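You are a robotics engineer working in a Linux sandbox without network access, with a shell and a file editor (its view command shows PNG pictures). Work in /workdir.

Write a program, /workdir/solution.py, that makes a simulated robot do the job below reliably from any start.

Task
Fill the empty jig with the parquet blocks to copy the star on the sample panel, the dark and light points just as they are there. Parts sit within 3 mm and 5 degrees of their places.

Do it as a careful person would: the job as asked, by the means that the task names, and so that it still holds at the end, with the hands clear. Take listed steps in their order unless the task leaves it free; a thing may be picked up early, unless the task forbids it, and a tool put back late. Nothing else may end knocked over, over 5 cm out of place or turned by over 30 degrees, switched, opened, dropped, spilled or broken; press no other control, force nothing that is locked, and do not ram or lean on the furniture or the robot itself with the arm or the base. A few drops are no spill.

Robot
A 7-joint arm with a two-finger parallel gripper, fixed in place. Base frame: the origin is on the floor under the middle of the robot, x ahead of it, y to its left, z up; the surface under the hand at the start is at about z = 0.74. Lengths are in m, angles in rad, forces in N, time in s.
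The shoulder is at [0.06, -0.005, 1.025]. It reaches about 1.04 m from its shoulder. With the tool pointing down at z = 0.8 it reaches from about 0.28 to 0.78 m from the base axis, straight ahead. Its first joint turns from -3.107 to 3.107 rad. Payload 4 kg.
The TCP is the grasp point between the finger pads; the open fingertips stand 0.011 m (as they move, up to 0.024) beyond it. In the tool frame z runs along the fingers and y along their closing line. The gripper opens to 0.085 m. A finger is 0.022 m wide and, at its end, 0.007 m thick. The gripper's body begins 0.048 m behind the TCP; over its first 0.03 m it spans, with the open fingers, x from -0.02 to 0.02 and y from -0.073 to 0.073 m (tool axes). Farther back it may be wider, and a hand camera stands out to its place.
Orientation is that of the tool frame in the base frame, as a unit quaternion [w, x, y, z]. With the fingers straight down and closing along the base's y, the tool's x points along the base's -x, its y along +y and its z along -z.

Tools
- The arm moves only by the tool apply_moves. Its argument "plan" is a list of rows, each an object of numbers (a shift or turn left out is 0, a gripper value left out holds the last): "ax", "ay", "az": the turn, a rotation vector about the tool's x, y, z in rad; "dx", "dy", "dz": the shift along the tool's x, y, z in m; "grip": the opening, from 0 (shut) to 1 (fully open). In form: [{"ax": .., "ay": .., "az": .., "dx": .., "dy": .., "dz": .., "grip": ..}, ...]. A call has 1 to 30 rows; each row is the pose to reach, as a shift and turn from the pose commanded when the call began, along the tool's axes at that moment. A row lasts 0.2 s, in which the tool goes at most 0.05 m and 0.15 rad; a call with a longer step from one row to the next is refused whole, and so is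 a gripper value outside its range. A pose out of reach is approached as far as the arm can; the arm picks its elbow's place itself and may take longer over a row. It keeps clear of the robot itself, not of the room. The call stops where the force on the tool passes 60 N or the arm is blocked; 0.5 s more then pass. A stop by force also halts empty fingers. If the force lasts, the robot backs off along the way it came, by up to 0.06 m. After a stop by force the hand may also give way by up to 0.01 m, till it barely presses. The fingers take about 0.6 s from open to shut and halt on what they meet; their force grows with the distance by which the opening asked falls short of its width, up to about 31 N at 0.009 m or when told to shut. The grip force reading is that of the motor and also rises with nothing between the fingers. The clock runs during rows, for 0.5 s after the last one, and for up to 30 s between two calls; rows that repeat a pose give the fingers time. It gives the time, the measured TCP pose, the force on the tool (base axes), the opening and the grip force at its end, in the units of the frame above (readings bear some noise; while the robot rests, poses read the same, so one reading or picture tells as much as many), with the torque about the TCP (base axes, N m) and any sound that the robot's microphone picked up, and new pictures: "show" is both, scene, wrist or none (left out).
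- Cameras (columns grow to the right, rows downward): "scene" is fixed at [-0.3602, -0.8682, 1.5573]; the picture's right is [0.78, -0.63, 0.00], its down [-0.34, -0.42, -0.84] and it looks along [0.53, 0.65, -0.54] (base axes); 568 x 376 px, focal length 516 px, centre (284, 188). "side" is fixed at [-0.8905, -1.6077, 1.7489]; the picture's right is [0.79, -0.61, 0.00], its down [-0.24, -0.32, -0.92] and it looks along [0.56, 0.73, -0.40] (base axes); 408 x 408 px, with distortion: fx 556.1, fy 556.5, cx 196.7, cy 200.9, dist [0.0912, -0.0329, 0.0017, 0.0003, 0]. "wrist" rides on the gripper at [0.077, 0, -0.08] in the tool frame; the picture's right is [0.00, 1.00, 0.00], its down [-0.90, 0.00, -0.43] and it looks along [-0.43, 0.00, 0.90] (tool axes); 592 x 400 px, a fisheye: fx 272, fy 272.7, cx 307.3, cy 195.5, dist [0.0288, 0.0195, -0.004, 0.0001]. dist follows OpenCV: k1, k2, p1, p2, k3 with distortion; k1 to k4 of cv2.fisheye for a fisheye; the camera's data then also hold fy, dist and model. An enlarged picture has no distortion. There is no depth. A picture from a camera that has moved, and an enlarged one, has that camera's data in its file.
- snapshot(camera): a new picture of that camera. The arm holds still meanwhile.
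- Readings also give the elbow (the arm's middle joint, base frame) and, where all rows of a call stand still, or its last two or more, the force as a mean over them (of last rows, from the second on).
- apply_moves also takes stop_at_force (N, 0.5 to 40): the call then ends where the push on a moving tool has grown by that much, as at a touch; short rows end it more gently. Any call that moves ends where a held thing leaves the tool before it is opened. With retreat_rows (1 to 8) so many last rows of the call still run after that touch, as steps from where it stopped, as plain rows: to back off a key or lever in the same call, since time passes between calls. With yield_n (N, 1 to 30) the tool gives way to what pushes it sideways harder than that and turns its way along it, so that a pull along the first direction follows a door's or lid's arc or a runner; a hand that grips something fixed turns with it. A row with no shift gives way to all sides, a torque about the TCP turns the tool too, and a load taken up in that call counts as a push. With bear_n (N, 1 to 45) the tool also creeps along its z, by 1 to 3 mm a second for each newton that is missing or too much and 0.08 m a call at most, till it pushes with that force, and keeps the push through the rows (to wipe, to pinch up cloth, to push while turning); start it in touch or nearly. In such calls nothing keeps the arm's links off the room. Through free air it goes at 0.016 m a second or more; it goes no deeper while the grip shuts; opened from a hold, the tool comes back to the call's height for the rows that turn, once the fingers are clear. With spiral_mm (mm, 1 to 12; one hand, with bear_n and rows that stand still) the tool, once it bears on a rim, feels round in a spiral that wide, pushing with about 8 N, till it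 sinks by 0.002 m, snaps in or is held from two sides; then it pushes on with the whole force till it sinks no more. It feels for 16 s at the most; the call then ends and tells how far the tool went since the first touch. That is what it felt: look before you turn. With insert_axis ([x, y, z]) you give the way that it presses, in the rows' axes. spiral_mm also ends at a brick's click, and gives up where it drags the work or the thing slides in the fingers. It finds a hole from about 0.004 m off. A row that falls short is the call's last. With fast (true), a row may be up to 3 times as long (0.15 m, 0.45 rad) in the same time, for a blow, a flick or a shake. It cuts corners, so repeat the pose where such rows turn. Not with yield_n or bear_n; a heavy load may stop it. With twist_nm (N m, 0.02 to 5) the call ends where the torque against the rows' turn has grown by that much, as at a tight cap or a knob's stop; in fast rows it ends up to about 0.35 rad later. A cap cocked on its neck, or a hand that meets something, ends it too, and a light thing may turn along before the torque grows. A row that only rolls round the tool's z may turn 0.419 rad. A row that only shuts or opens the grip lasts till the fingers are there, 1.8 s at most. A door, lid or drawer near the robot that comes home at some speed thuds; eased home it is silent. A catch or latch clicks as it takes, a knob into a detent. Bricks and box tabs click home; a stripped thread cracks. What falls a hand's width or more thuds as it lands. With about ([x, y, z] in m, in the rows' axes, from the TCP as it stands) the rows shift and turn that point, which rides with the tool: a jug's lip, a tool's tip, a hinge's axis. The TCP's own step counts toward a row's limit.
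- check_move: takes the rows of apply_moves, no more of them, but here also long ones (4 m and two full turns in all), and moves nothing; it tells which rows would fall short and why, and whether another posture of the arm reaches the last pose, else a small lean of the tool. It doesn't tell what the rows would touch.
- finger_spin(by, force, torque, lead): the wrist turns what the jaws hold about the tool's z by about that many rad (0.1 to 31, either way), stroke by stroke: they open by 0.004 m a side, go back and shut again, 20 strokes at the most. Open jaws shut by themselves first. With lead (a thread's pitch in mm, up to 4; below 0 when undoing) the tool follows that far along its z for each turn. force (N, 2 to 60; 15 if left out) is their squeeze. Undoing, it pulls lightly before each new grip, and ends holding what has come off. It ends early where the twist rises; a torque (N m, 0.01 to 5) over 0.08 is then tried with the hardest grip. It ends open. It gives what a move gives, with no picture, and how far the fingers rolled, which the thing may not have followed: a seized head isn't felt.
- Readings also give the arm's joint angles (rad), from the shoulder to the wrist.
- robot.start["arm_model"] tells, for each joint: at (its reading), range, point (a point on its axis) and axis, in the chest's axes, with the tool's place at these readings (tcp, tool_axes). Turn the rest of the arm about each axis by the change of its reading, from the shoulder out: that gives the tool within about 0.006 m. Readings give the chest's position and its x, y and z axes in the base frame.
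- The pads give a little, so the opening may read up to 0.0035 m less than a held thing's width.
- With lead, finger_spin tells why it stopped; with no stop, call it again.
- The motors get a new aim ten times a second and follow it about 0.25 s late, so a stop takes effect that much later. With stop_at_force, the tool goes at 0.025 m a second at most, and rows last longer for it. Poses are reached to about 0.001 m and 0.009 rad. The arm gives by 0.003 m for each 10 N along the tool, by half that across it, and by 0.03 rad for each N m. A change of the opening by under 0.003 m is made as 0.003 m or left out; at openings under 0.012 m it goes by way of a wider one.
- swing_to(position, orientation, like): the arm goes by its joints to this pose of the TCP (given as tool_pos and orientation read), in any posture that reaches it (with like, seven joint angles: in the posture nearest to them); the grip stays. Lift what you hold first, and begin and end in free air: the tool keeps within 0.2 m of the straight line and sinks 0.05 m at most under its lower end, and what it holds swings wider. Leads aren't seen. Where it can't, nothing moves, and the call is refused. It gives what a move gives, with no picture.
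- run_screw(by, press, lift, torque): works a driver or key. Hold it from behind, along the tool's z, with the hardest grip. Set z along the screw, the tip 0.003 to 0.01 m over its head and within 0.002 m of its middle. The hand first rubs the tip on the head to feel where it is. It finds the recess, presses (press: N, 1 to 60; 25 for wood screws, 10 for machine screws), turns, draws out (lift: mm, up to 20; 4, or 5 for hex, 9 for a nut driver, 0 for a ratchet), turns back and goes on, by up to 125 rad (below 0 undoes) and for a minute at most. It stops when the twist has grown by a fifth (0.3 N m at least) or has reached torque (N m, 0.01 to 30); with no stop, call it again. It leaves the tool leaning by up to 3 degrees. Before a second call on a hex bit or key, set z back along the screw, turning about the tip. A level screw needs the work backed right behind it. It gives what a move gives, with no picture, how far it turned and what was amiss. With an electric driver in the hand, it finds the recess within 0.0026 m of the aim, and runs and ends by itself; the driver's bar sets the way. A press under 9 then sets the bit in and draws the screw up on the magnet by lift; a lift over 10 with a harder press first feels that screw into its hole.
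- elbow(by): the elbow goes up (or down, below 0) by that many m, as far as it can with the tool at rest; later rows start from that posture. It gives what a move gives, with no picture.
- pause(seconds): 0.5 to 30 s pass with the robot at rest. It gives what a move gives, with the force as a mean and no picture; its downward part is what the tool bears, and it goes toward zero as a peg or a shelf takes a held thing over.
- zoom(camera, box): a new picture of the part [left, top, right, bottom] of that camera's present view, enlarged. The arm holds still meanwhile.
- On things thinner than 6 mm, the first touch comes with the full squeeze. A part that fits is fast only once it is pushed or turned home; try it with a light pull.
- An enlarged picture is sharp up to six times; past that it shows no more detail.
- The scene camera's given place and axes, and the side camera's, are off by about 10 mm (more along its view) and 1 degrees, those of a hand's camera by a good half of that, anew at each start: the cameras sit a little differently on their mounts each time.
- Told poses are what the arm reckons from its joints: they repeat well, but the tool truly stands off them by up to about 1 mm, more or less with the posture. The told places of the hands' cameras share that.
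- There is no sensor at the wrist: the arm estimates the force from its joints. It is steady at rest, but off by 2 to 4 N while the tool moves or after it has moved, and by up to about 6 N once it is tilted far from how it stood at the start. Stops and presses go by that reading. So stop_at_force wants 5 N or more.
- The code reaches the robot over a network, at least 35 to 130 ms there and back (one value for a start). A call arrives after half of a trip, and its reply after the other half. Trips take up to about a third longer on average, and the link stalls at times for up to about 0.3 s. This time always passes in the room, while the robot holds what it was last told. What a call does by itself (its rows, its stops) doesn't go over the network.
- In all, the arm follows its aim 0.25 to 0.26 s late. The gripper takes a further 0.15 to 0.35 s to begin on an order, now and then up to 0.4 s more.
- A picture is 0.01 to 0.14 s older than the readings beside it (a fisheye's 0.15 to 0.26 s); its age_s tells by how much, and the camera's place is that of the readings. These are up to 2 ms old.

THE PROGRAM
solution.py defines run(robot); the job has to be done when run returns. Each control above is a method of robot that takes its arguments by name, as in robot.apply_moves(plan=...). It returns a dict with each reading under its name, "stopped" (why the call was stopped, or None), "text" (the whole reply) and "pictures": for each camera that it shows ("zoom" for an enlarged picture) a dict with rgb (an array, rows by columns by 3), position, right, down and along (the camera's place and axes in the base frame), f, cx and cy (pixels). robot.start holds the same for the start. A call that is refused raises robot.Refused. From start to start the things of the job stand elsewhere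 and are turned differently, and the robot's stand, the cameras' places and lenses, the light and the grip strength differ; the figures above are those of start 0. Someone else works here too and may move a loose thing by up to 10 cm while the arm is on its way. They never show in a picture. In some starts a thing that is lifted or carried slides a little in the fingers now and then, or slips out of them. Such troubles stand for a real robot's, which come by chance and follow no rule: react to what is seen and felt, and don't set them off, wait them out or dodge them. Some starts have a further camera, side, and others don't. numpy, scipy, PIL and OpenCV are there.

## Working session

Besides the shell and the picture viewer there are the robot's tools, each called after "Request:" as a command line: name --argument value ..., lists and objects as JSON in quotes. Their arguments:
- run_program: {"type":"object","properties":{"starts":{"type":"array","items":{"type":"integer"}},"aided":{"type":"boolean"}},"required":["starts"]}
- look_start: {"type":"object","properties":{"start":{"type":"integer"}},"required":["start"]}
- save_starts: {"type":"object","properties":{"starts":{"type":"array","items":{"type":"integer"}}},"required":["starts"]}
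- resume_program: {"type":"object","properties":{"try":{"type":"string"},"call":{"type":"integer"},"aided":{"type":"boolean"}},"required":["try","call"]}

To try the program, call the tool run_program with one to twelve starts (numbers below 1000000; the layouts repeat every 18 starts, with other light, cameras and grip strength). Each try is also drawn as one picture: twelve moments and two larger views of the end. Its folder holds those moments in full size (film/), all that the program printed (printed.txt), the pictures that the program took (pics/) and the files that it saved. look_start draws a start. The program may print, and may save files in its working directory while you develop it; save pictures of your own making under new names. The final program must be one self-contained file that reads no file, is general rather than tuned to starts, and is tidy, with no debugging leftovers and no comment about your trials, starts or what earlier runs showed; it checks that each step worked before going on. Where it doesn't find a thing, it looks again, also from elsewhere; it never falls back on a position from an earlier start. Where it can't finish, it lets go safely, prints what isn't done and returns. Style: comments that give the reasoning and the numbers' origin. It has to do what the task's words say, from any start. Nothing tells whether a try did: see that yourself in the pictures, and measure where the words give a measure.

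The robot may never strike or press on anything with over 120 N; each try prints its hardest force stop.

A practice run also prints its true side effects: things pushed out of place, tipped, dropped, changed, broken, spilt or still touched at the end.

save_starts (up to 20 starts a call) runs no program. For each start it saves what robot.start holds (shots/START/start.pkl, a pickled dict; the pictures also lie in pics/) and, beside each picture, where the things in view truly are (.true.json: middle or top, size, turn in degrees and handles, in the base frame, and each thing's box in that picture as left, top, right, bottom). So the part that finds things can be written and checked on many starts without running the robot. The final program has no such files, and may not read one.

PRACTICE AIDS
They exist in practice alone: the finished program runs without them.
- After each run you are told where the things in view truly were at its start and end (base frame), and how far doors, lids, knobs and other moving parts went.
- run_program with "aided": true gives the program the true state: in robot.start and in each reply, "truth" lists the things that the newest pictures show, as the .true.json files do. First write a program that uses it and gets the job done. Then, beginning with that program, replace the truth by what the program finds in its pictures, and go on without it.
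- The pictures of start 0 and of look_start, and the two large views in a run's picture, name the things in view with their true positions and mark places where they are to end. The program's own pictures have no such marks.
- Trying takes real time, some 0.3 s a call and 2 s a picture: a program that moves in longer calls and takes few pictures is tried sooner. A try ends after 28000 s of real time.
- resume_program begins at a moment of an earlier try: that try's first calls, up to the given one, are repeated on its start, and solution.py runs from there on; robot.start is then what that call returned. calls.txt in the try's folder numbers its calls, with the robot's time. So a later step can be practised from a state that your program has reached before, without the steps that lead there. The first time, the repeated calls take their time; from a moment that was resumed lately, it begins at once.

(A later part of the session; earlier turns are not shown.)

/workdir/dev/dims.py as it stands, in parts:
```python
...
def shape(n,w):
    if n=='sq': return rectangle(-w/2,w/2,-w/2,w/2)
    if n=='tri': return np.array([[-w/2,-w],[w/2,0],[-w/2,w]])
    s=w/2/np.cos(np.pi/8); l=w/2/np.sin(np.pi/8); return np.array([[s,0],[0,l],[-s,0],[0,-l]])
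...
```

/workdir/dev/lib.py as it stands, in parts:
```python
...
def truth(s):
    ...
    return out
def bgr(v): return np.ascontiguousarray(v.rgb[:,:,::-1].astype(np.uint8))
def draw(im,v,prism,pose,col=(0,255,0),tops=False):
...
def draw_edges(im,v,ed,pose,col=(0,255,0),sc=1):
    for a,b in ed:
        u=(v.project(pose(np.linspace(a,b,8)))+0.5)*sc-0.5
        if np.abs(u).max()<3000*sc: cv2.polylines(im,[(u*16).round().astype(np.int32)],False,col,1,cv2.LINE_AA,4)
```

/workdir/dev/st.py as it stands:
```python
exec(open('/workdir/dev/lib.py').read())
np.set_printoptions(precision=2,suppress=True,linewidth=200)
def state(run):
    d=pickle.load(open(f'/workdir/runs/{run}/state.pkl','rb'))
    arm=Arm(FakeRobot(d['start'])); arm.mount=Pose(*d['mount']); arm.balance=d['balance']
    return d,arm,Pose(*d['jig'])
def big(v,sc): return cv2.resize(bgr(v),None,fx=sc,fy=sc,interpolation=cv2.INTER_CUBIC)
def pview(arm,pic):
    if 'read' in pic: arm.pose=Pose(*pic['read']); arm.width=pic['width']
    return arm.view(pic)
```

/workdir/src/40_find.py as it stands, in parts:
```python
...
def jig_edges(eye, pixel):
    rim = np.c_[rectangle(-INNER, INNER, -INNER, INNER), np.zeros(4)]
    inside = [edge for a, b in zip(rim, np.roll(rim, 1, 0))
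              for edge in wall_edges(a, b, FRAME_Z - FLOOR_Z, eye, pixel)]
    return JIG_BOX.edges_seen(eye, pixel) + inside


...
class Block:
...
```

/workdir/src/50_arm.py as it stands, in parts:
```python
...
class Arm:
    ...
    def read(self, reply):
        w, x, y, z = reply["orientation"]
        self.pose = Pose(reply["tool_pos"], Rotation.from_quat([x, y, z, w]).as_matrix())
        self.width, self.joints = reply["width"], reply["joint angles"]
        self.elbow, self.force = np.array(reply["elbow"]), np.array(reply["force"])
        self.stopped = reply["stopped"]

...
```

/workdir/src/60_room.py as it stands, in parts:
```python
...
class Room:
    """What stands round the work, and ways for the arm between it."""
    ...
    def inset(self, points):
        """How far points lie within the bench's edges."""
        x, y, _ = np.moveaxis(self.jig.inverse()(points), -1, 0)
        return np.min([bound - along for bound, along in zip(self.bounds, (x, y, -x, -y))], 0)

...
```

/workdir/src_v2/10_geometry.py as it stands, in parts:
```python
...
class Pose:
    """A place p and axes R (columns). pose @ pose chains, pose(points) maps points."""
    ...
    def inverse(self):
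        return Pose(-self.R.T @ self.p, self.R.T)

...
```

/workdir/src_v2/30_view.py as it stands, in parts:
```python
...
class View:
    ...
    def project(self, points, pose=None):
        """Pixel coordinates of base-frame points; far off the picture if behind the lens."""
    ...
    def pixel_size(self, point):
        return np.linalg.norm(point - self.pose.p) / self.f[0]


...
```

View /workdir/runs/014_start22/film.png

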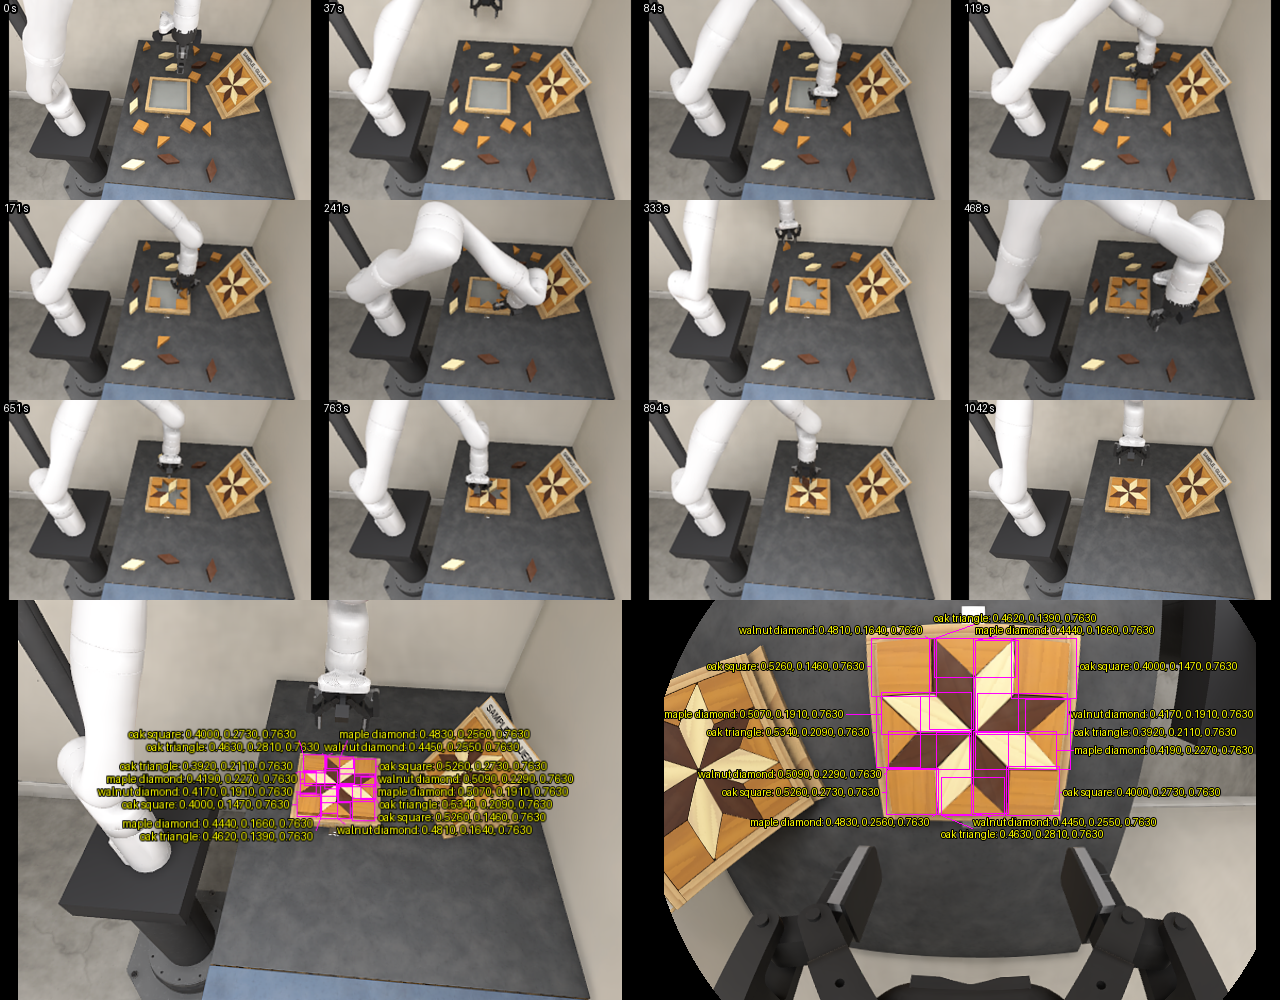

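```bash
cd /workdir && for s in 22 24 25; do echo == $s; grep "correct\|drag\|hunt\|find_stray\|measure_stray\|rake\|TROUBLE\| H \|insert < [FN]" runs/014_start$s/trace.txt | sed 's/inspect < .* minq/inspect minq/' | cut -c1-200 | grep -v "a move was"; grep "inspect <" runs/014_start$s/trace.txt | tail -1 | cut -c1-330; done
```

```text
== 22
[60|p19] insert < False aim [0. 0.] F[-0.4 -0.4  1.8]
[147|p37] step TROUBLE a triangle block slipped out of the fingers
[287|p60] hunt > 0 ['light'] [-91.98  89.62]
[295|p63] find_stray < 0.62 light@[-62.63  96.7 ] z771.7 t86.7
[295|p63] hunt < ['light'] n=8
[295|p63] hunt > 1 ['light'] [-91.98  89.62]
[307|p68] hunt < [] n=8
[347|p77] insert < False aim [0.43 2.1 ] F[-1.8 -0.3  0.3]
[360|p79] insert < False aim [0.43 2.1 ] F[-0.1  0.3  1.7]
[375|p83] correct > slot 14 err 1.02 proud False to [0.31 1.99]
[375|p83] drag > [-17.4  -41.49  12.  ] by [-1.16 -1.84  0.  ] tw 0.008
[383|p84] correct > slot 14 err 0.88 proud False to [0.29 1.8 ]
[383|p84] drag > [-17.65 -41.85  12.  ] by [-0.88 -1.69  0.  ] tw 0.008
[391|p85] correct > slot 14 err 0.76 proud False to [0.28 1.88]
[391|p85] drag > [-17.97 -42.14  12.  ] by [-0.53 -1.32  0.  ] tw 0.006
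[417|p91] correct > slot 12 err 1.00 proud False to [-0.07  0.44]
[420|p92] measure_stray < q1.0 light@[16.61 44.36] z774.0 t0.0
[425|p92] step TROUBLE a light block slipped out of the fingers
[426|p92] hunt > 0 ['light'] [15.9  44.35]
[433|p95] find_stray < 0.80 light@[16.91 44.54] z774.6 t6.7
[436|p96] measure_stray < q1.0 light@[16.2  43.92] z774.0 t0.0
[436|p96] hunt < [] n=6
[438|p97] correct > slot 5 err 1.02 proud False to [0. 0.]
[438|p97] drag > [-3.06 76.39 12.  ] by [3.54 0.63 0.  ] tw -0.001
[446|p98] correct > slot 12 err 0.71 proud False to [-0.15  0.03]
[446|p98] drag > [16.26 44.17 12.  ] by [2.66 0.93 0.  ] tw -0.006
[481|p105] step TROUBLE a dark block slipped out of the fingers
[482|p105] hunt > 0 ['dark'] [ 17.77 -62.99]
[490|p108] find_stray < 0.81 dark@[ 11.87 -68.5 ] z793.8 t0.9
[492|p109] measure_stray < q0.97 dark@[ 11.99 -68.15] z796.0 t0.0
[492|p109] hunt < [] n=6
[494|p110] measure_stray < q0.99 dark@[ 11.41 -67.58] z796.0 t0.0
[512|p114] correct > slot 10 err 1.03 proud False to [-1.8  -0.41]
[512|p114] drag > [-47.07 -19.89  12.  ] by [0.55 1.33 0.  ] tw -0.005
[520|p115] correct > slot 5 err 0.52 proud False to [0. 0.]
[520|p115] drag > [-1.54 76.44 12.  ] by [2.02 0.64 0.  ] tw -0.001
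[528|p116] correct > slot 5 err 0.36 proud False to [0. 0.]
[528|p116] drag > [-1.01 76.53 12.  ] by [1.48 0.59 0.  ] tw 0.001
[536|p117] correct > slot 11 err 0.64 proud False to [-0.65  0.41]
[536|p117] drag > [ 18.59 -42.48  12.  ] by [-0.79 -2.48  0.  ] tw -0.015
[625|p136] inspect minq 0.81 err 0.60 H [-0.9  -0.83 -0.52 -0.45 -0.12 -1.69 -0.46 -0.31 -0.41  0.33 -0.96  2.56 -0.79 -0.99  1.21 -0.71]
[625|p136] correct > slot 11 err 0.24 proud True to [-0.62 -0.22]
[625|p136] drag > [ 18.   -43.77  12.  ] by [-0.03 -1.85  0.  ] tw -0.007
[633|p137] correct > slot 8 err 1.25 proud False to [-0.81 -0.18]
[633|p137] drag > [40.68 17.76 12.  ] by [3.9  0.75 0.  ] tw -0.008
[641|p138] correct > slot 8 err 1.02 proud False to [-0.65 -0.15]
[641|p138] drag > [41.35 18.74 12.  ] by [ 3.4  -0.34  0.  ] tw -0.031
[649|p139] correct > slot 8 err 0.84 proud False to [-0.32 -0.16]
[649|p139] drag > [46.91 18.44 12.  ] by [-2.83  0.01  0.  ] tw 0.006
[657|p140] correct > slot 9 err 1.33 proud False to [-0.17 -0.74]
[657|p140] drag > [-21.74  46.53  12.  ] by [ 3.36 -2.68  0.  ] tw 0.048
[665|p141] correct > slot 8 err 0.73 proud False to [-0.14 -0.25]
[665|p141] drag > [42.3  17.73 12.  ] by [2.94 0.73 0.  ] tw -0.013
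[673|p142] correct > slot 8 err 0.78 proud False to [ 0.44 -0.15]
[673|p142] drag > [46.72 18.44 12.  ] by [-1.88  0.01  0.  ] tw 0.011
[681|p143] correct > slot 9 err 1.35 proud False to [ 0.7  -1.34]
[681|p143] drag > [-21.72  46.66  12.  ] by [ 4.2  -3.42  0.  ] tw 0.045
[692|p145] inspect minq 0.47 err 0.67 H [-0.78 -0.79 -0.58 -0.54 -0.3  -0.83  0.04 -0.35 -0.58 10.61 -0.65  4.51  0.44 -1.07  0.42 -0.96]
[692|p145] correct > slot 9 err 0.67 proud True to [ 0.67 -1.19]
[692|p145] drag > [-18.17  42.39  12.  ] by [0.33 1.82 0.  ] tw -0.026
[700|p146] correct > slot 9 err 0.95 proud False to [ 0.64 -1.09]
[700|p146] drag > [-16.64  42.12  12.  ] by [-1.63  2.08  0.  ] tw -0.026
[708|p147] correct > slot 9 err 0.93 proud False to [ 0.65 -1.09]
[708|p147] drag > [-17.81  41.65  12.  ] by [-0.17  2.66  0.  ] tw -0.015
[719|p149] inspect minq 0.63 err 0.59 H [-0.72 -1.04 -0.61 -0.37 -0.33 -0.72 -0.64 -0.48 -2.34  7.38 -0.62  0.44  0.35 -0.93  1.52 -0.93]
[719|p149] inspect < 0:(-0.3,-0.5,-0.0) 1:(0.3,-0.4,0.1) 2:(0.2,0.4,0.5) 3:(-0.3,0.2,0.1) 4:(-0.4,-0.8,0.0) 5:(-0.2,-0.3,0.0) 6:(0.4,1.1,0.1) 7:(-1.0,0.3,0.4) 8:(1.1,0.4,-0.2) 9:(0.9,-1.5,-0.1) 10:(-0.9,0.2,0.3) 11:(-0.5,-1.2,0.1) 12:(1.0,0.6,1.3) 13:(0.9,-0.9,-0.4) 14:(-0.8,1.0,0.8) 15:(-1.9,0.1,-0.6) minq 0.63 err 0.59 H [-0.7
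== 24
[139|p33] hunt > 0 ['dark'] False
[139|p33] hunt < ['dark'] n=11
[139|p33] hunt > 1 ['dark'] False
[153|p38] hunt < [] n=12
[310|p67] correct > slot 13 err 0.77 proud False to [0.55 0.02]
[310|p67] drag > [-42.08  18.41  12.  ] by [-2.77  0.25  0.  ] tw -0.022
[330|p71] insert < False aim [0.03 0.67] F[-1.  -2.9  0.7]
[348|p77] correct > slot 9 err 0.56 proud False to [0.06 1.12]
[348|p77] drag > [-17.54  42.92  12.  ] by [-1.16  3.58  0.  ] tw -0.031
[404|p88] correct > slot 9 err 0.75 proud False to [0.28 1.31]
[404|p88] drag > [-18.28  46.65  12.  ] by [-0.06 -0.65  0.  ] tw -0.011
[412|p89] correct > slot 12 err 0.64 proud False to [ 0.02 -0.59]
[412|p89] drag > [18.45 42.46 12.  ] by [0.21 2.34 0.  ] tw -0.018
[420|p90] correct > slot 12 err 0.28 proud False to [ 0.13 -0.44]
[420|p90] drag > [19.17 44.05 12.  ] by [-0.66  0.61  0.  ] tw -0.016
[428|p91] correct > slot 12 err 0.31 proud False to [ 0.16 -0.4 ]
[428|p91] drag > [18.85 43.59 12.  ] by [-0.15  1.36  0.  ] tw -0.007
[436|p92] correct > slot 12 err 0.24 proud False to [ 0.13 -0.4 ]
[436|p92] drag > [19.05 44.1  12.  ] by [-0.48  0.6   0.  ] tw -0.013
[460|p97] hunt > 0 ['light'] [121.8  149.94]
[467|p100] find_stray < 0.59 light@[163.3   48.28] z749.4 t83.9
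[467|p100] hunt < ['light'] n=4
[467|p100] hunt > 1 ['light'] [121.8  149.94]
[481|p105] hunt < [] n=4
[501|p109] step TROUBLE a light block slipped out of the fingers
[502|p109] hunt > 0 ['light'] [-19.06 -44.45]
[510|p112] find_stray < 0.70 light@[-18.39 -42.3 ] z775.6 t4.2
[512|p113] measure_stray < q1.0 light@[-18.89 -41.58] z774.0 t0.0
[512|p113] hunt < [] n=3
[514|p114] correct > slot 14 err 0.81 proud False to [0.15 0.84]
[514|p114] drag > [-18.83 -42.01  12.  ] by [ 0.47 -2.54  0.  ] tw 0.007
[565|p123] inspect minq 0.6 err 0.59 H [-0.17 -0.32  0.41 -0.05 -0.66 -0.18 -0.41 -0.13  1.24 -0.44  1.36  0.1  -0.97  0.42 -0.77 -3.7 ]
[565|p123] inspect < 0:(-0.3,-0.3,-0.0) 1:(0.5,-0.3,-0.0) 2:(0.2,0.5,-0.0) 3:(-0.3,0.4,0.2) 4:(-0.3,0.6,0.1) 5:(1.0,-0.3,-0.1) 6:(0.6,0.9,0.1) 7:(1.2,0.7,0.5) 8:(-1.5,-0.3,0.5) 9:(0.8,0.2,1.5) 10:(-1.2,0.5,0.7) 11:(0.8,0.9,0.8) 12:(0.0,-0.7,-0.0) 13:(1.9,0.3,1.4) 14:(-0.2,1.6,-0.3) 15:(0.1,0.6,0.1) minq 0.6 err 0.59 H [-0.17 -0.
== 25
[235|p49] hunt > 0 ['light'] False
[235|p49] hunt < ['light'] n=8
[235|p49] hunt > 1 ['light'] False
[248|p54] hunt < [] n=8
[274|p60] correct > slot 9 err 0.79 proud False to [ 0.01 -0.38]
[274|p60] drag > [-16.55  42.89  12.  ] by [-2.43  1.94  0.  ] tw -0.010
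[301|p66] correct > slot 14 err 0.64 proud False to [-0.02  0.01]
[301|p66] drag > [-18.7 -42.5  12. ] by [ 0.1  -2.89  0.  ] tw 0.016
[309|p67] correct > slot 14 err 0.40 proud False to [-0.01  0.03]
[309|p67] drag > [-18.79 -43.24  12.  ] by [ 0.23 -2.13  0.  ] tw 0.016
[439|p95] correct > slot 10 err 1.15 proud False to [0.96 0.16]
[439|p95] drag > [-41.  -17.8  12. ] by [-3.43 -0.74  0.  ] tw -0.018
[447|p96] correct > slot 9 err 0.75 proud False to [-0.52 -0.14]
[447|p96] drag > [-17.24  42.45  12.  ] by [-2.19  2.69  0.  ] tw 0.038
[471|p99] correct > slot 9 err 0.89 proud False to [-0.53 -0.05]
[471|p99] drag > [-17.18  42.01  12.  ] by [-2.23  3.26  0.  ] tw 0.040
[502|p105] correct > slot 8 err 0.71 proud False to [-0.3   0.33]
[502|p105] drag > [43.91 20.45 12.  ] by [ 0.91 -1.97  0.  ] tw 0.000
[513|p107] inspect minq 0.75 err 0.54 H [-0.53 -0.28  0.27 -0.33 -0.57  1.23 -0.53 -2.36  5.52  2.1  -0.39  0.31 -0.28 -0.93  0.13 -1.3 ]
[513|p107] correct > slot 8 err 0.21 proud True to [-0.4   0.21]
[513|p107] drag > [44.43 19.01 12.  ] by [ 0.1 -0.3  0. ] tw 0.003
[524|p109] inspect minq 0.84 err 0.41 H [-0.56 -0.21  0.54 -0.29 -0.64  1.34 -0.48 -2.25  0.48  4.88 -0.25 -0.87 -0.26 -1.28  0.19 -0.55]
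[524|p109] correct > slot 9 err 0.41 proud True to [-0.52 -0.18]
[524|p109] drag > [-18.83  43.25  12.  ] by [-0.39  1.96  0.  ] tw 0.000
[532|p110] correct > slot 9 err 0.80 proud False to [-0.5  -0.19]
[532|p110] drag > [-19.75  46.36  12.  ] by [ 0.83 -2.11  0.  ] tw 0.005
[543|p112] inspect minq 0.55 err 0.54 H [-0.88 -0.27  0.25 -0.38 -0.72  1.44 -0.52 -2.36  4.84  3.3  -0.44 -0.91 -0.25  0.35  0.1  -1.43]
[543|p112] correct > slot 8 err 0.28 proud True to [-0.4  0.2]
[543|p112] drag > [44.64 19.18 12.  ] by [-0.21 -0.57  0.  ] tw 0.004
[554|p114] inspect minq 0.58 err 0.75 H [-0.39 -0.07  0.56 -0.07 -0.39  1.95 -0.56 -2.42  0.37  2.29  2.6  -0.74 -0.27 -0.5   0.19 -0.42]
[554|p114] correct > slot 10 err 0.10 proud True to [0.87 0.05]
[554|p114] drag > [-44.68 -18.37  12.  ] by [ 0.97 -0.28  0.  ] tw 0.008
[565|p116] inspect minq 0.55 err 0.55 H [-0.53 -0.34  0.53 -0.4  -0.51  1.24 -0.4  -2.31  0.95 -0.7   3.7   0.36 -0.12 -1.12  0.09 -1.54]
[565|p116] correct > slot 10 err 0.38 proud True to [0.78 0.02]
[565|p116] drag > [-43.69 -19.31  12.  ] by [-0.64  1.09  0.  ] tw -0.010
[576|p118] inspect minq 0.53 err 0.72 H [-0.38  0.01  0.45 -0.03 -0.52 -0.43 -0.34 -2.3   0.77  2.11  1.09  0.58 -0.17  0.32  0.27 -1.38]
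[576|p118] inspect < 0:(-0.4,-0.2,0.1) 1:(0.3,-0.2,-0.0) 2:(0.2,0.5,-0.2) 3:(-0.3,0.3,-0.0) 4:(-0.3,0.0,-0.1) 5:(-1.2,-0.3,0.0) 6:(0.3,-0.8,-0.1) 7:(0.4,-0.1,0.0) 8:(0.3,-0.6,0.3) 9:(-0.4,-2.6,2.1) 10:(1.0,0.3,0.1) 11:(0.7,0.9,-0.5) 12:(-1.1,-0.1,0.4) 13:(-0.6,0.0,0.4) 14:(-0.1,-0.5,-0.2) 15:(-0.2,0.2,-0.7) minq 0.53 err 0.72 H 
```

```bash
cd /workdir && grep "correct\|drag\|hunt\|find_stray\|measure_stray\|rake\|TROUBLE\| H \|insert < [FN]" runs/014_start23/trace.txt | sed 's/inspect < .* minq/inspect minq/' | cut -c1-200 | grep -v "a move was" | head -30; head -1 runs/014_start23/trace.txt
```

```text
[182|p41] insert < False aim [0. 0.] F[ 0.  -0.6 -2.8]
[188|p43] insert < False aim [0. 0.] F[ 0.   1.  -1.2]
[194|p45] insert < False aim [0. 0.] F[ 1.   0.5 -1.7]
[209|p47] step TROUBLE a triangle block slipped out of the fingers
[210|p47] hunt > 0 ['triangle'] [ -3.17 178.49]
[217|p50] hunt < [] n=13
[407|p86] correct > slot 7 err 0.76 proud False to [0. 0.]
[407|p86] drag > [ -2.12 -76.96  12.  ] by [2.62 0.04 0.  ] tw 0.000
[422|p88] step TROUBLE a light block slipped out of the fingers
[461|p97] insert < False aim [ 0.72 -0.02] F[ 0.4 -0.3 -1.4]
[512|p108] correct > slot 7 err 1.12 proud False to [0. 0.]
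[512|p108] drag > [  2.36 -78.52  12.  ] by [-2.77  1.87  0.  ] tw -0.001
[520|p109] correct > slot 7 err 1.06 proud False to [0. 0.]
[520|p109] drag > [  2.  -78.6  12. ] by [-2.39  1.99  0.  ] tw -0.000
[528|p110] correct > slot 7 err 1.07 proud False to [0. 0.]
[528|p110] drag > [  2.1  -78.56  12.  ] by [-2.5   1.93  0.  ] tw -0.000
[536|p111] correct > slot 7 err 1.04 proud False to [0. 0.]
[536|p111] drag > [  1.96 -78.56  12.  ] by [-2.35  1.95  0.  ] tw 0.000
[544|p112] correct > slot 9 err 1.13 proud False to [0.77 0.15]
[544|p112] drag > [-16.78  41.42  12.  ] by [-1.19  4.11  0.  ] tw -0.030
[552|p113] correct > slot 9 err 0.72 proud False to [0.72 0.49]
[552|p113] drag > [-18.08  46.51  12.  ] by [ 0.29 -1.61  0.  ] tw 0.004
[560|p114] correct > slot 9 err 0.72 proud False to [0.74 0.36]
[560|p114] drag > [-16.86  42.87  12.  ] by [-1.19  2.85  0.  ] tw -0.026
[568|p115] correct > slot 14 err 1.07 proud False to [ 0.58 -0.02]
[568|p115] drag > [-18.64 -41.19  12.  ] by [ 0.7  -4.22  0.  ] tw 0.014
[576|p116] correct > slot 11 err 0.52 proud False to [ 0.51 -0.49]
[576|p116] drag > [ 19.94 -44.49  12.  ] by [-1.17 -1.26  0.  ] tw -0.006
[609|p122] rake > light@[-197.1   445.91]
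[609|p122] drag > [-197.1   445.91    0.  ] by [ -8.58 -23.48   0.  ] tw 0.000
[27|p12] survey < n=17 ddddlllllsssstttt jig [562.78 208.72 762.  ] y-0.07 t0.00 mount [-3.28  2.28 -5.36  0.99  8.41  8.16] easel [250.22   2.64 -22.  ] y3.47 t0.00 ddddllll [0.48 0.43 0.22 0.52]
```

```bash
cd /workdir && cat > dev/v1.py <<'EOF'
exec(open('/workdir/dev/st.py').read())
d,arm,jig=state(sys.argv[1]); ims=[]
for n in map(int,sys.argv[2:]):
    v=pview(arm,d['pics'][n-1]); print(v.size,v.f,v.pixel_size(jig.p)*1e3,jig.inverse()(v.pose.p))
    c=v.project(jig((0,0,0.012))); im=big(v,2.5)
    ims.append(cv2.getRectSubPix(im,(760,900),tuple((c*2.5).tolist())))
cv2.imwrite('tmp.png',np.hstack(ims))
EOF
python3 dev/v1.py 014_start25 117 118
```

```text
[592 592] [435.2 435.2] 0.624593714421432 [-0.05  0.02  0.27]
[592 592] [541.1 541.1] 0.5037790417376901 [ 0.05 -0.    0.27]
```

View /workdir/tmp.png

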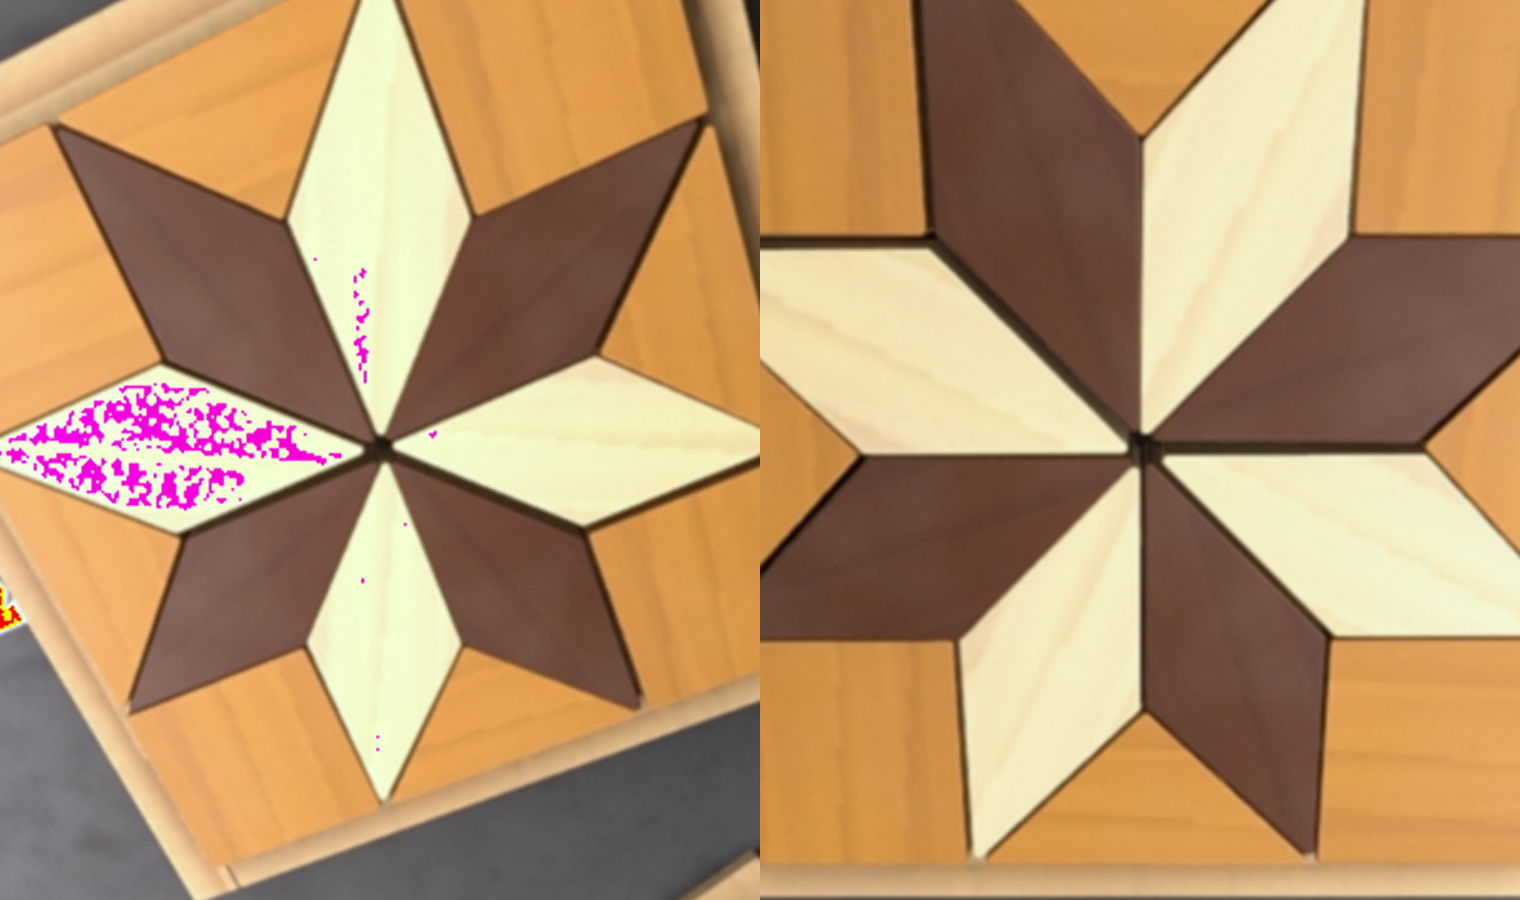

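```bash
cd /workdir && f(){ sed 's/inspect < .* minq/inspect minq/' runs/$1/trace.txt | awk -F'[][|]' -v a=$2 -v b=$3 '$2>=a && $2<=b' | cut -c1-200; echo; }; f 014_start23 170 209; f 014_start22 52 62; f 014_start24 118 139 | grep look; f 014_start25 210 235 | grep look; f 014_start22 335 375
```

```text
[171|p39] look_again < triangle@[  0. 200.] -> 1.1 n=12
[171|p39] take > triangle@[  0.97 200.61] c0.00 upTrue st[ 0.56  0.41  0.78  1.59  0.   -0.  ] open52
[172|p39] settle < True miss [-0.26 -0.63 -0.12] F[-0.4  1.1 -0.4]
[175|p39] take < w35.7 held [ 0.53 -0.09 13.  ] y-90.24 t0.00
[175|p39] lay > slot 5 triangle
[177|p40] measure_jig < q0.96 [-0.57  0.14  0.03 -3.41  0.43 -9.36]
[178|p41] measure_held < True q0.97 [ 3.79 -0.74 13.97] y-90.01 t0.00 w35.7
[180|p41] settle < True miss [ 0.06 -0.36  0.06] F[0.7 0.9 1.7]
[181|p41] STOPPED stopped in row 7: the force on the tool changed by as much as was asked; th at [559.7 278.3 792.4] F [-1.0, 0.1, 2.4] w 0.0357
[182|p41] insert < False aim [0. 0.] F[ 0.  -0.6 -2.8]
[184|p42] measure_jig < q0.97 [ 0.1   0.36  0.14 -4.02 -0.13 -0.32]
[185|p43] measure_held < True q0.98 [ 4.93 -1.1  12.4 ] y-90.06 t0.00 w35.7
[186|p43] settle < True miss [ 0.26 -0.12  0.25] F[-0.8 -0.4  0.8]
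[187|p43] STOPPED stopped in row 7: the force on the tool changed by as much as was asked; th at [558.5 277.7 792.5] F [0.2, 0.2, 3.2] w 0.0357
[188|p43] insert < False aim [0. 0.] F[ 0.   1.  -1.2]
[190|p44] measure_jig < q0.96 [ 0.02  0.14  0.16 -3.86  0.86 -0.18]
[191|p45] measure_held < True q0.99 [ 5.16 -1.15 12.08] y-90.11 t0.00 w35.7
[192|p45] settle < True miss [-0.26 -0.09  0.17] F[ 0.1 -0.1  1.2]
[193|p45] STOPPED stopped in row 6: the force on the tool changed by as much as was asked; th at [557.9 278.3 792.6] F [-0.2, -0.7, 1.7] w 0.0357
[194|p45] insert < False aim [0. 0.] F[ 1.   0.5 -1.7]
[194|p45] lay < False 
[197|p45] STOPPED stopped in row 5: the force on the tool changed by as much as was asked; th at [558.9 387.2 780.6] F [0.1, -0.3, 0.9] w 0.0357
[200|p45] park < triangle@[ -0. 180.]
[203|p46] measure_jig < q0.99 [ 0.    0.11 -0.16 -0.78  1.41 -0.14]
[203|p46] inspect minq 0.96 err 0.42
[205|p47] look_again < triangle@[ -0. 180.] -> 3.5 n=12
[205|p47] take > triangle@[ -3.07 178.39] c0.00 upTrue st[ 0.56  0.39  0.78 -0.    0.   -0.  ] open52
[206|p47] settle < True miss [ 0.28  0.22 -0.02] F[0.7 0.2 0.3]
[209|p47] STOPPED stopped in row 3: the held thing left the tool; the commanded pose is now t at [560.3 387.1 825.9] F [0.4, 0.4, -2.2] w 0.0232
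[209|p47] step TROUBLE a triangle block slipped out of the fingers

[53|p17] take < w51.1 held [-0.01  0.32 11.3 ] y179.67 t0.26
[53|p17] lay > slot 0 square
[56|p18] measure_jig < q0.97 [ 0.43  0.23 -0.11 -1.35  1.38  0.36]
[57|p19] measure_held < True q1.0 [ 0.19  0.02 16.21] y179.92 t1.01 w51.1
[58|p19] settle < True miss [-0.26  0.16  0.14] F[-0.3 -0.6  0.5]
[59|p19] STOPPED stopped in row 7: the force on the tool changed by as much as was asked; th at [526.1 272.  790.9] F [-0.3, -0.6, 3.5] w 0.0511
[60|p19] insert < False aim [0. 0.] F[-0.4 -0.4  1.8]

[125|p31] look_again < triangle@[  0. 180.] -> 2.1 n=12
[218|p47] look_again < triangle@[-140.  280.] -> 0.2 n=9
[336|p75] look_again < light@[-160.34  -79.88] -> 1.3 n=7
[336|p75] take > light@[-159.04  -80.09] c0.00 upTrue st[ 0.3   0.13  0.78  0.95  0.   -0.  ] open52
[337|p75] settle < True miss [-0.05  0.29  0.02] F[0.2 0.4 2. ]
[340|p75] take < w36.0 held [-0.29 -0.36 15.1 ] y-22.47 t0.16
[340|p75] lay > slot 14 light
[343|p76] measure_jig < q0.97 [-0.53 -0.47 -2.59  3.08 -0.02  0.21]
[344|p77] measure_held < True q1.0 [ 0.47 -0.03 14.52] y-22.40 t0.16 w36.0
[345|p77] settle < True miss [0.14 0.11 0.4 ] F[-1.4  0.5  1.7]
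[346|p77] STOPPED stopped in row 5: the force on the tool changed by as much as was asked; th at [444.2 167.2 797.2] F [-1.7, -1.7, 2.7] w 0.036
[347|p77] insert < False aim [0.43 2.1 ] F[-1.8 -0.3  0.3]
[350|p78] measure_jig < q0.97 [-0.08 -0.44 -2.85  3.27  0.15 -0.24]
[351|p79] measure_held < True q1.0 [ 0.47 -0.02 14.52] y-22.39 t0.16 w36.0
[358|p79] settle < True miss [0.67 0.31 0.63] F[0.3 0.6 1.6]
[359|p79] STOPPED stopped in row 5: the force on the tool changed by as much as was asked; th at [444.4 166.4 797.2] F [-2.3, 0.5, 2.8] w 0.036
[360|p79] insert < False aim [0.43 2.1 ] F[-0.1  0.3  1.7]
[362|p80] measure_jig < q0.97 [-0.4  -0.56 -2.62  3.3   0.02 -0.29]
[363|p81] measure_held < True q1.0 [ 0.48 -0.03 14.52] y-22.38 t0.16 w36.0
[367|p81] settle < True miss [-0.2   0.03 -0.13] F[-0.6 -1.1  0.9]
[369|p82] measure_held < True q1.0 [ 0.5   0.01 14.46] y-22.38 t0.16 w36.0
[372|p82] insert < True aim [0.43 2.1 ] F[-1.3 -0.2  1. ]
[372|p82] lay < True [0.75 2.44] 0.54
[375|p83] measure_jig < q0.98 [ 0.13  0.25 -0.07  2.16  0.76 -0.36]
[375|p83] inspect minq 0.9 err 1.02
[375|p83] correct > slot 14 err 1.02 proud False to [0.31 1.99]
[375|p83] drag > [-17.4  -41.49  12.  ] by [-1.16 -1.84  0.  ] tw 0.008
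```

```bash
cd /workdir && cat > dev/v2.py <<'EOF'
exec(open('/workdir/dev/st.py').read())
def alledges(prism): return list(zip(prism.top,np.roll(prism.top,-1,0)))+list(zip(prism.foot,np.roll(prism.foot,-1,0)))+list(zip(prism.top,prism.foot))
def big(v,sc): return cv2.resize(np.ascontiguousarray(v.rgb[:,:,::-1].clip(0,255).astype(np.uint8)),None,fx=sc,fy=sc,interpolation=cv2.INTER_CUBIC)
d,arm,jig=state('014_start23'); p=d['pics'][42]; v=pview(arm,p)
k,hp,hR=d['pics'][43]['world']['held']; b=Block(k,v.tool@Pose(hp,hR)); im=big(v,1.1); draw_edges(im,v,alledges(b.shape.prism),b.pose,sc=1.1)
d,arm,jig=state('014_start22'); p=d['pics'][75]; v=pview(arm,p); im2=big(v,1.6)
draw_edges(im2,v,jig_edges(jig.inverse()(v.pose.p),v.pixel_size(jig.p)),jig,sc=1.6)
h=max(im.shape[0],im2.shape[0]); pad=lambda i:np.pad(i,((0,h-i.shape[0]),(0,0),(0,0)))
cv2.imwrite('tmp.png',np.hstack([pad(im),pad(im2)]))
EOF
python3 dev/v2.py; python3 - <<'EOF'
import re,glob,numpy as np
np.set_printoptions(precision=2,suppress=True,linewidth=200)
for f in sorted(glob.glob('/workdir/runs/01[24]_*/trace.txt')):
    L=open(f).read().split('\n'); A=[];B=[]
    for i,l in enumerate(L):
        if 'measure_jig <' in l:
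            x=np.array(l.split('[')[-1].rstrip(']').split(),float); (B if 'inspect' in L[i+1] else A).append(x)
    A=np.array(A);B=np.array(B); print(f[14:25],'insert mean',A.mean(0),'sd',A.std(0),'max',np.abs(A).max(0)[:3],'| insp sd',B.std(0)[:3])
EOF
```

```text
012_start0/ insert mean [-0.27  0.01 -0.45  1.3  -0.3   0.53] sd [0.3  0.39 1.1  1.53 1.49 0.56] max [0.67 0.95 3.15] | insp sd [0.29 0.29 0.13]
012_start1/ insert mean [-0.1  -0.16  0.17  1.24  0.16  0.23] sd [0.31 0.17 0.3  1.81 1.08 0.77] max [0.7  0.51 0.57] | insp sd [0.34 0.32 0.15]
012_start2/ insert mean [ 0.3   0.14  0.15 -0.26  0.8  -0.5 ] sd [0.59 0.36 0.23 1.57 0.99 3.81] max [1.54 0.84 0.51] | insp sd [0.33 0.3  0.12]
012_start3/ insert mean [ 0.57  0.3  -0.59  0.96  0.97  0.74] sd [0.38 0.52 0.85 1.76 1.35 2.4 ] max [1.41 1.11 2.56] | insp sd [0.32 0.37 0.15]
014_start22 insert mean [ 0.24  0.04 -0.44  0.84  0.7   0.42] sd [0.36 0.32 1.15 2.26 1.17 1.75] max [0.84 0.56 2.85] | insp sd [0.11 0.17 0.13]
014_start23 insert mean [0.03 0.48 0.06 0.2  0.18 0.27] sd [0.28 0.26 0.47 2.31 1.12 3.33] max [0.73 1.15 1.45] | insp sd [0.14 0.16 0.11]
014_start24 insert mean [-0.09  0.17 -0.25  0.69  0.15  0.26] sd [0.34 0.23 0.73 1.46 1.4  0.88] max [0.85 0.66 2.24] | insp sd [0.2  0.22 0.15]
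014_start25 insert mean [ 0.1   0.08  0.    0.6   0.24 -0.33] sd [0.38 0.27 0.77 1.7  1.33 2.74] max [1.09 0.51 2.63] | insp sd [0.2  0.23 0.12]
```

View /workdir/tmp.png

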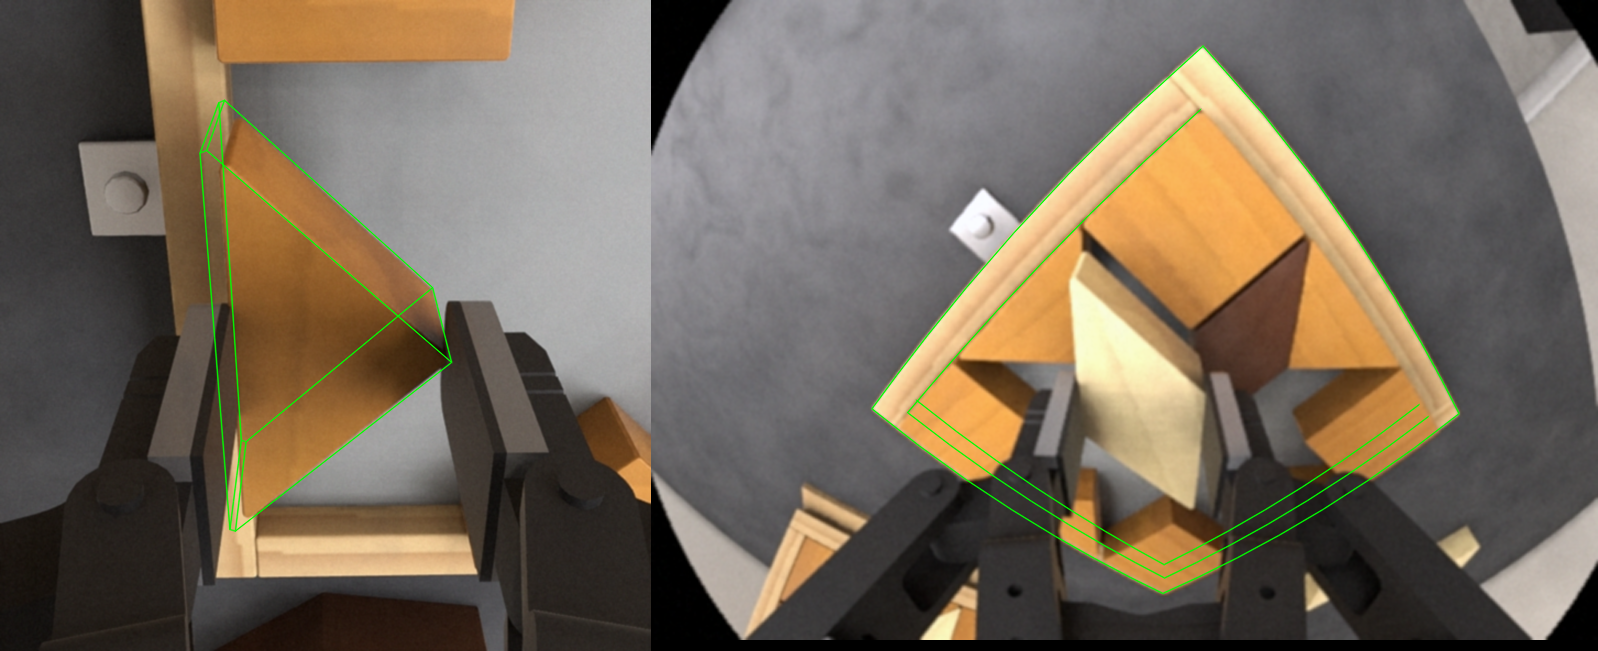

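```bash
cd /workdir && sed -i 's/^def big(v,sc).*/def big(v,sc): return cv2.resize(bgr(v),None,fx=sc,fy=sc,interpolation=cv2.INTER_CUBIC)\ndef alledges(prism): return list(zip(prism.top,np.roll(prism.top,-1,0)))+list(zip(prism.foot,np.roll(prism.foot,-1,0)))+list(zip(prism.top,prism.foot))/' dev/st.py && sed -i 's/v.rgb\[:,:,::-1\].astype/v.rgb[:,:,::-1].clip(0,255).astype/' dev/lib.py && cat > dev/v3.py <<'EOF'
exec(open('/workdir/dev/st.py').read())
import re
for run,n in (('014_start24',31),('014_start25',47)):
    d,arm,jig=state(run)
    S=lambda w:[(k[0],*np.round(jig.inverse()(p)[:2]*1e3).astype(int).tolist()) for k,p,R in w['loose']]
    a,b=S(d['pics'][n-1]['world']),S(d['pics'][n]['world'])
    print(run,[x for x in a if x not in b],'->',[x for x in b if x not in a])
    s=int(run.split('start')[1]); print([(k[0],*np.round(jig.inverse()(p.p)[:2]*1e3).astype(int).tolist()) for k,p in truth(s) if k!='square' and k!='triangle'])
for f in sorted(glob.glob('runs/01[24]_*/trace.txt')):
    run=f.split('/')[1]; d,arm,jig=state(run); l=[l for l in open(f) if 'survey <' in l][0]
    room=Room(arm); room.jig=jig; room.bounds=np.array(l.rsplit('[',1)[1].strip().rstrip(']').split(),float)
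    print(run,l.split('<')[1][:24],room.bounds,min(room.inset(p.p) for k,p in truth(int(run.split('start')[1]))).round(3))
EOF
python3 dev/v3.py
```

```text
014_start24 [('d', -107, 149), ('l', 108, 183), ('t', 0, 180)] -> [('l', 109, 183), ('t', -113, 144)]
[('d', -108, 149), ('l', -160, 10), ('d', -149, -178), ('l', 108, 184), ('d', -82, 247), ('l', -124, -311), ('d', 43, -173), ('l', -27, 354)]
014_start25 [('l', -70, 335), ('l', 50, 286), ('t', -140, 280)] -> [('l', -69, 334), ('t', 43, 291)]
[('d', -87, 191), ('l', 2, -222), ('d', -145, -248), ('l', 50, 287), ('d', 134, 370), ('l', -31, -335), ('d', -141, -348), ('l', -70, 335)]
012_start0  n=16 ddddllllsssstttt j [0.49 0.43 0.21 0.52] 0.049
012_start1  n=16 ddddllllsssstttt j [0.48 0.43 0.21 0.52] 0.034
012_start2  n=16 ddddllllsssstttt j [0.48 0.43 0.22 0.52] 0.058
012_start3  n=16 ddddllllsssstttt j [0.48 0.43 0.22 0.52] 0.031
014_start22  n=16 ddddllllsssstttt j [0.48 0.43 0.22 0.52] 0.05
014_start23  n=17 ddddlllllsssstttt  [0.48 0.43 0.22 0.52] 0.012
014_start24  n=16 ddddllllsssstttt j [0.48 0.43 0.22 0.52] 0.06
014_start25  n=16 ddddllllsssstttt j [0.48 0.43 0.22 0.52] 0.034
```

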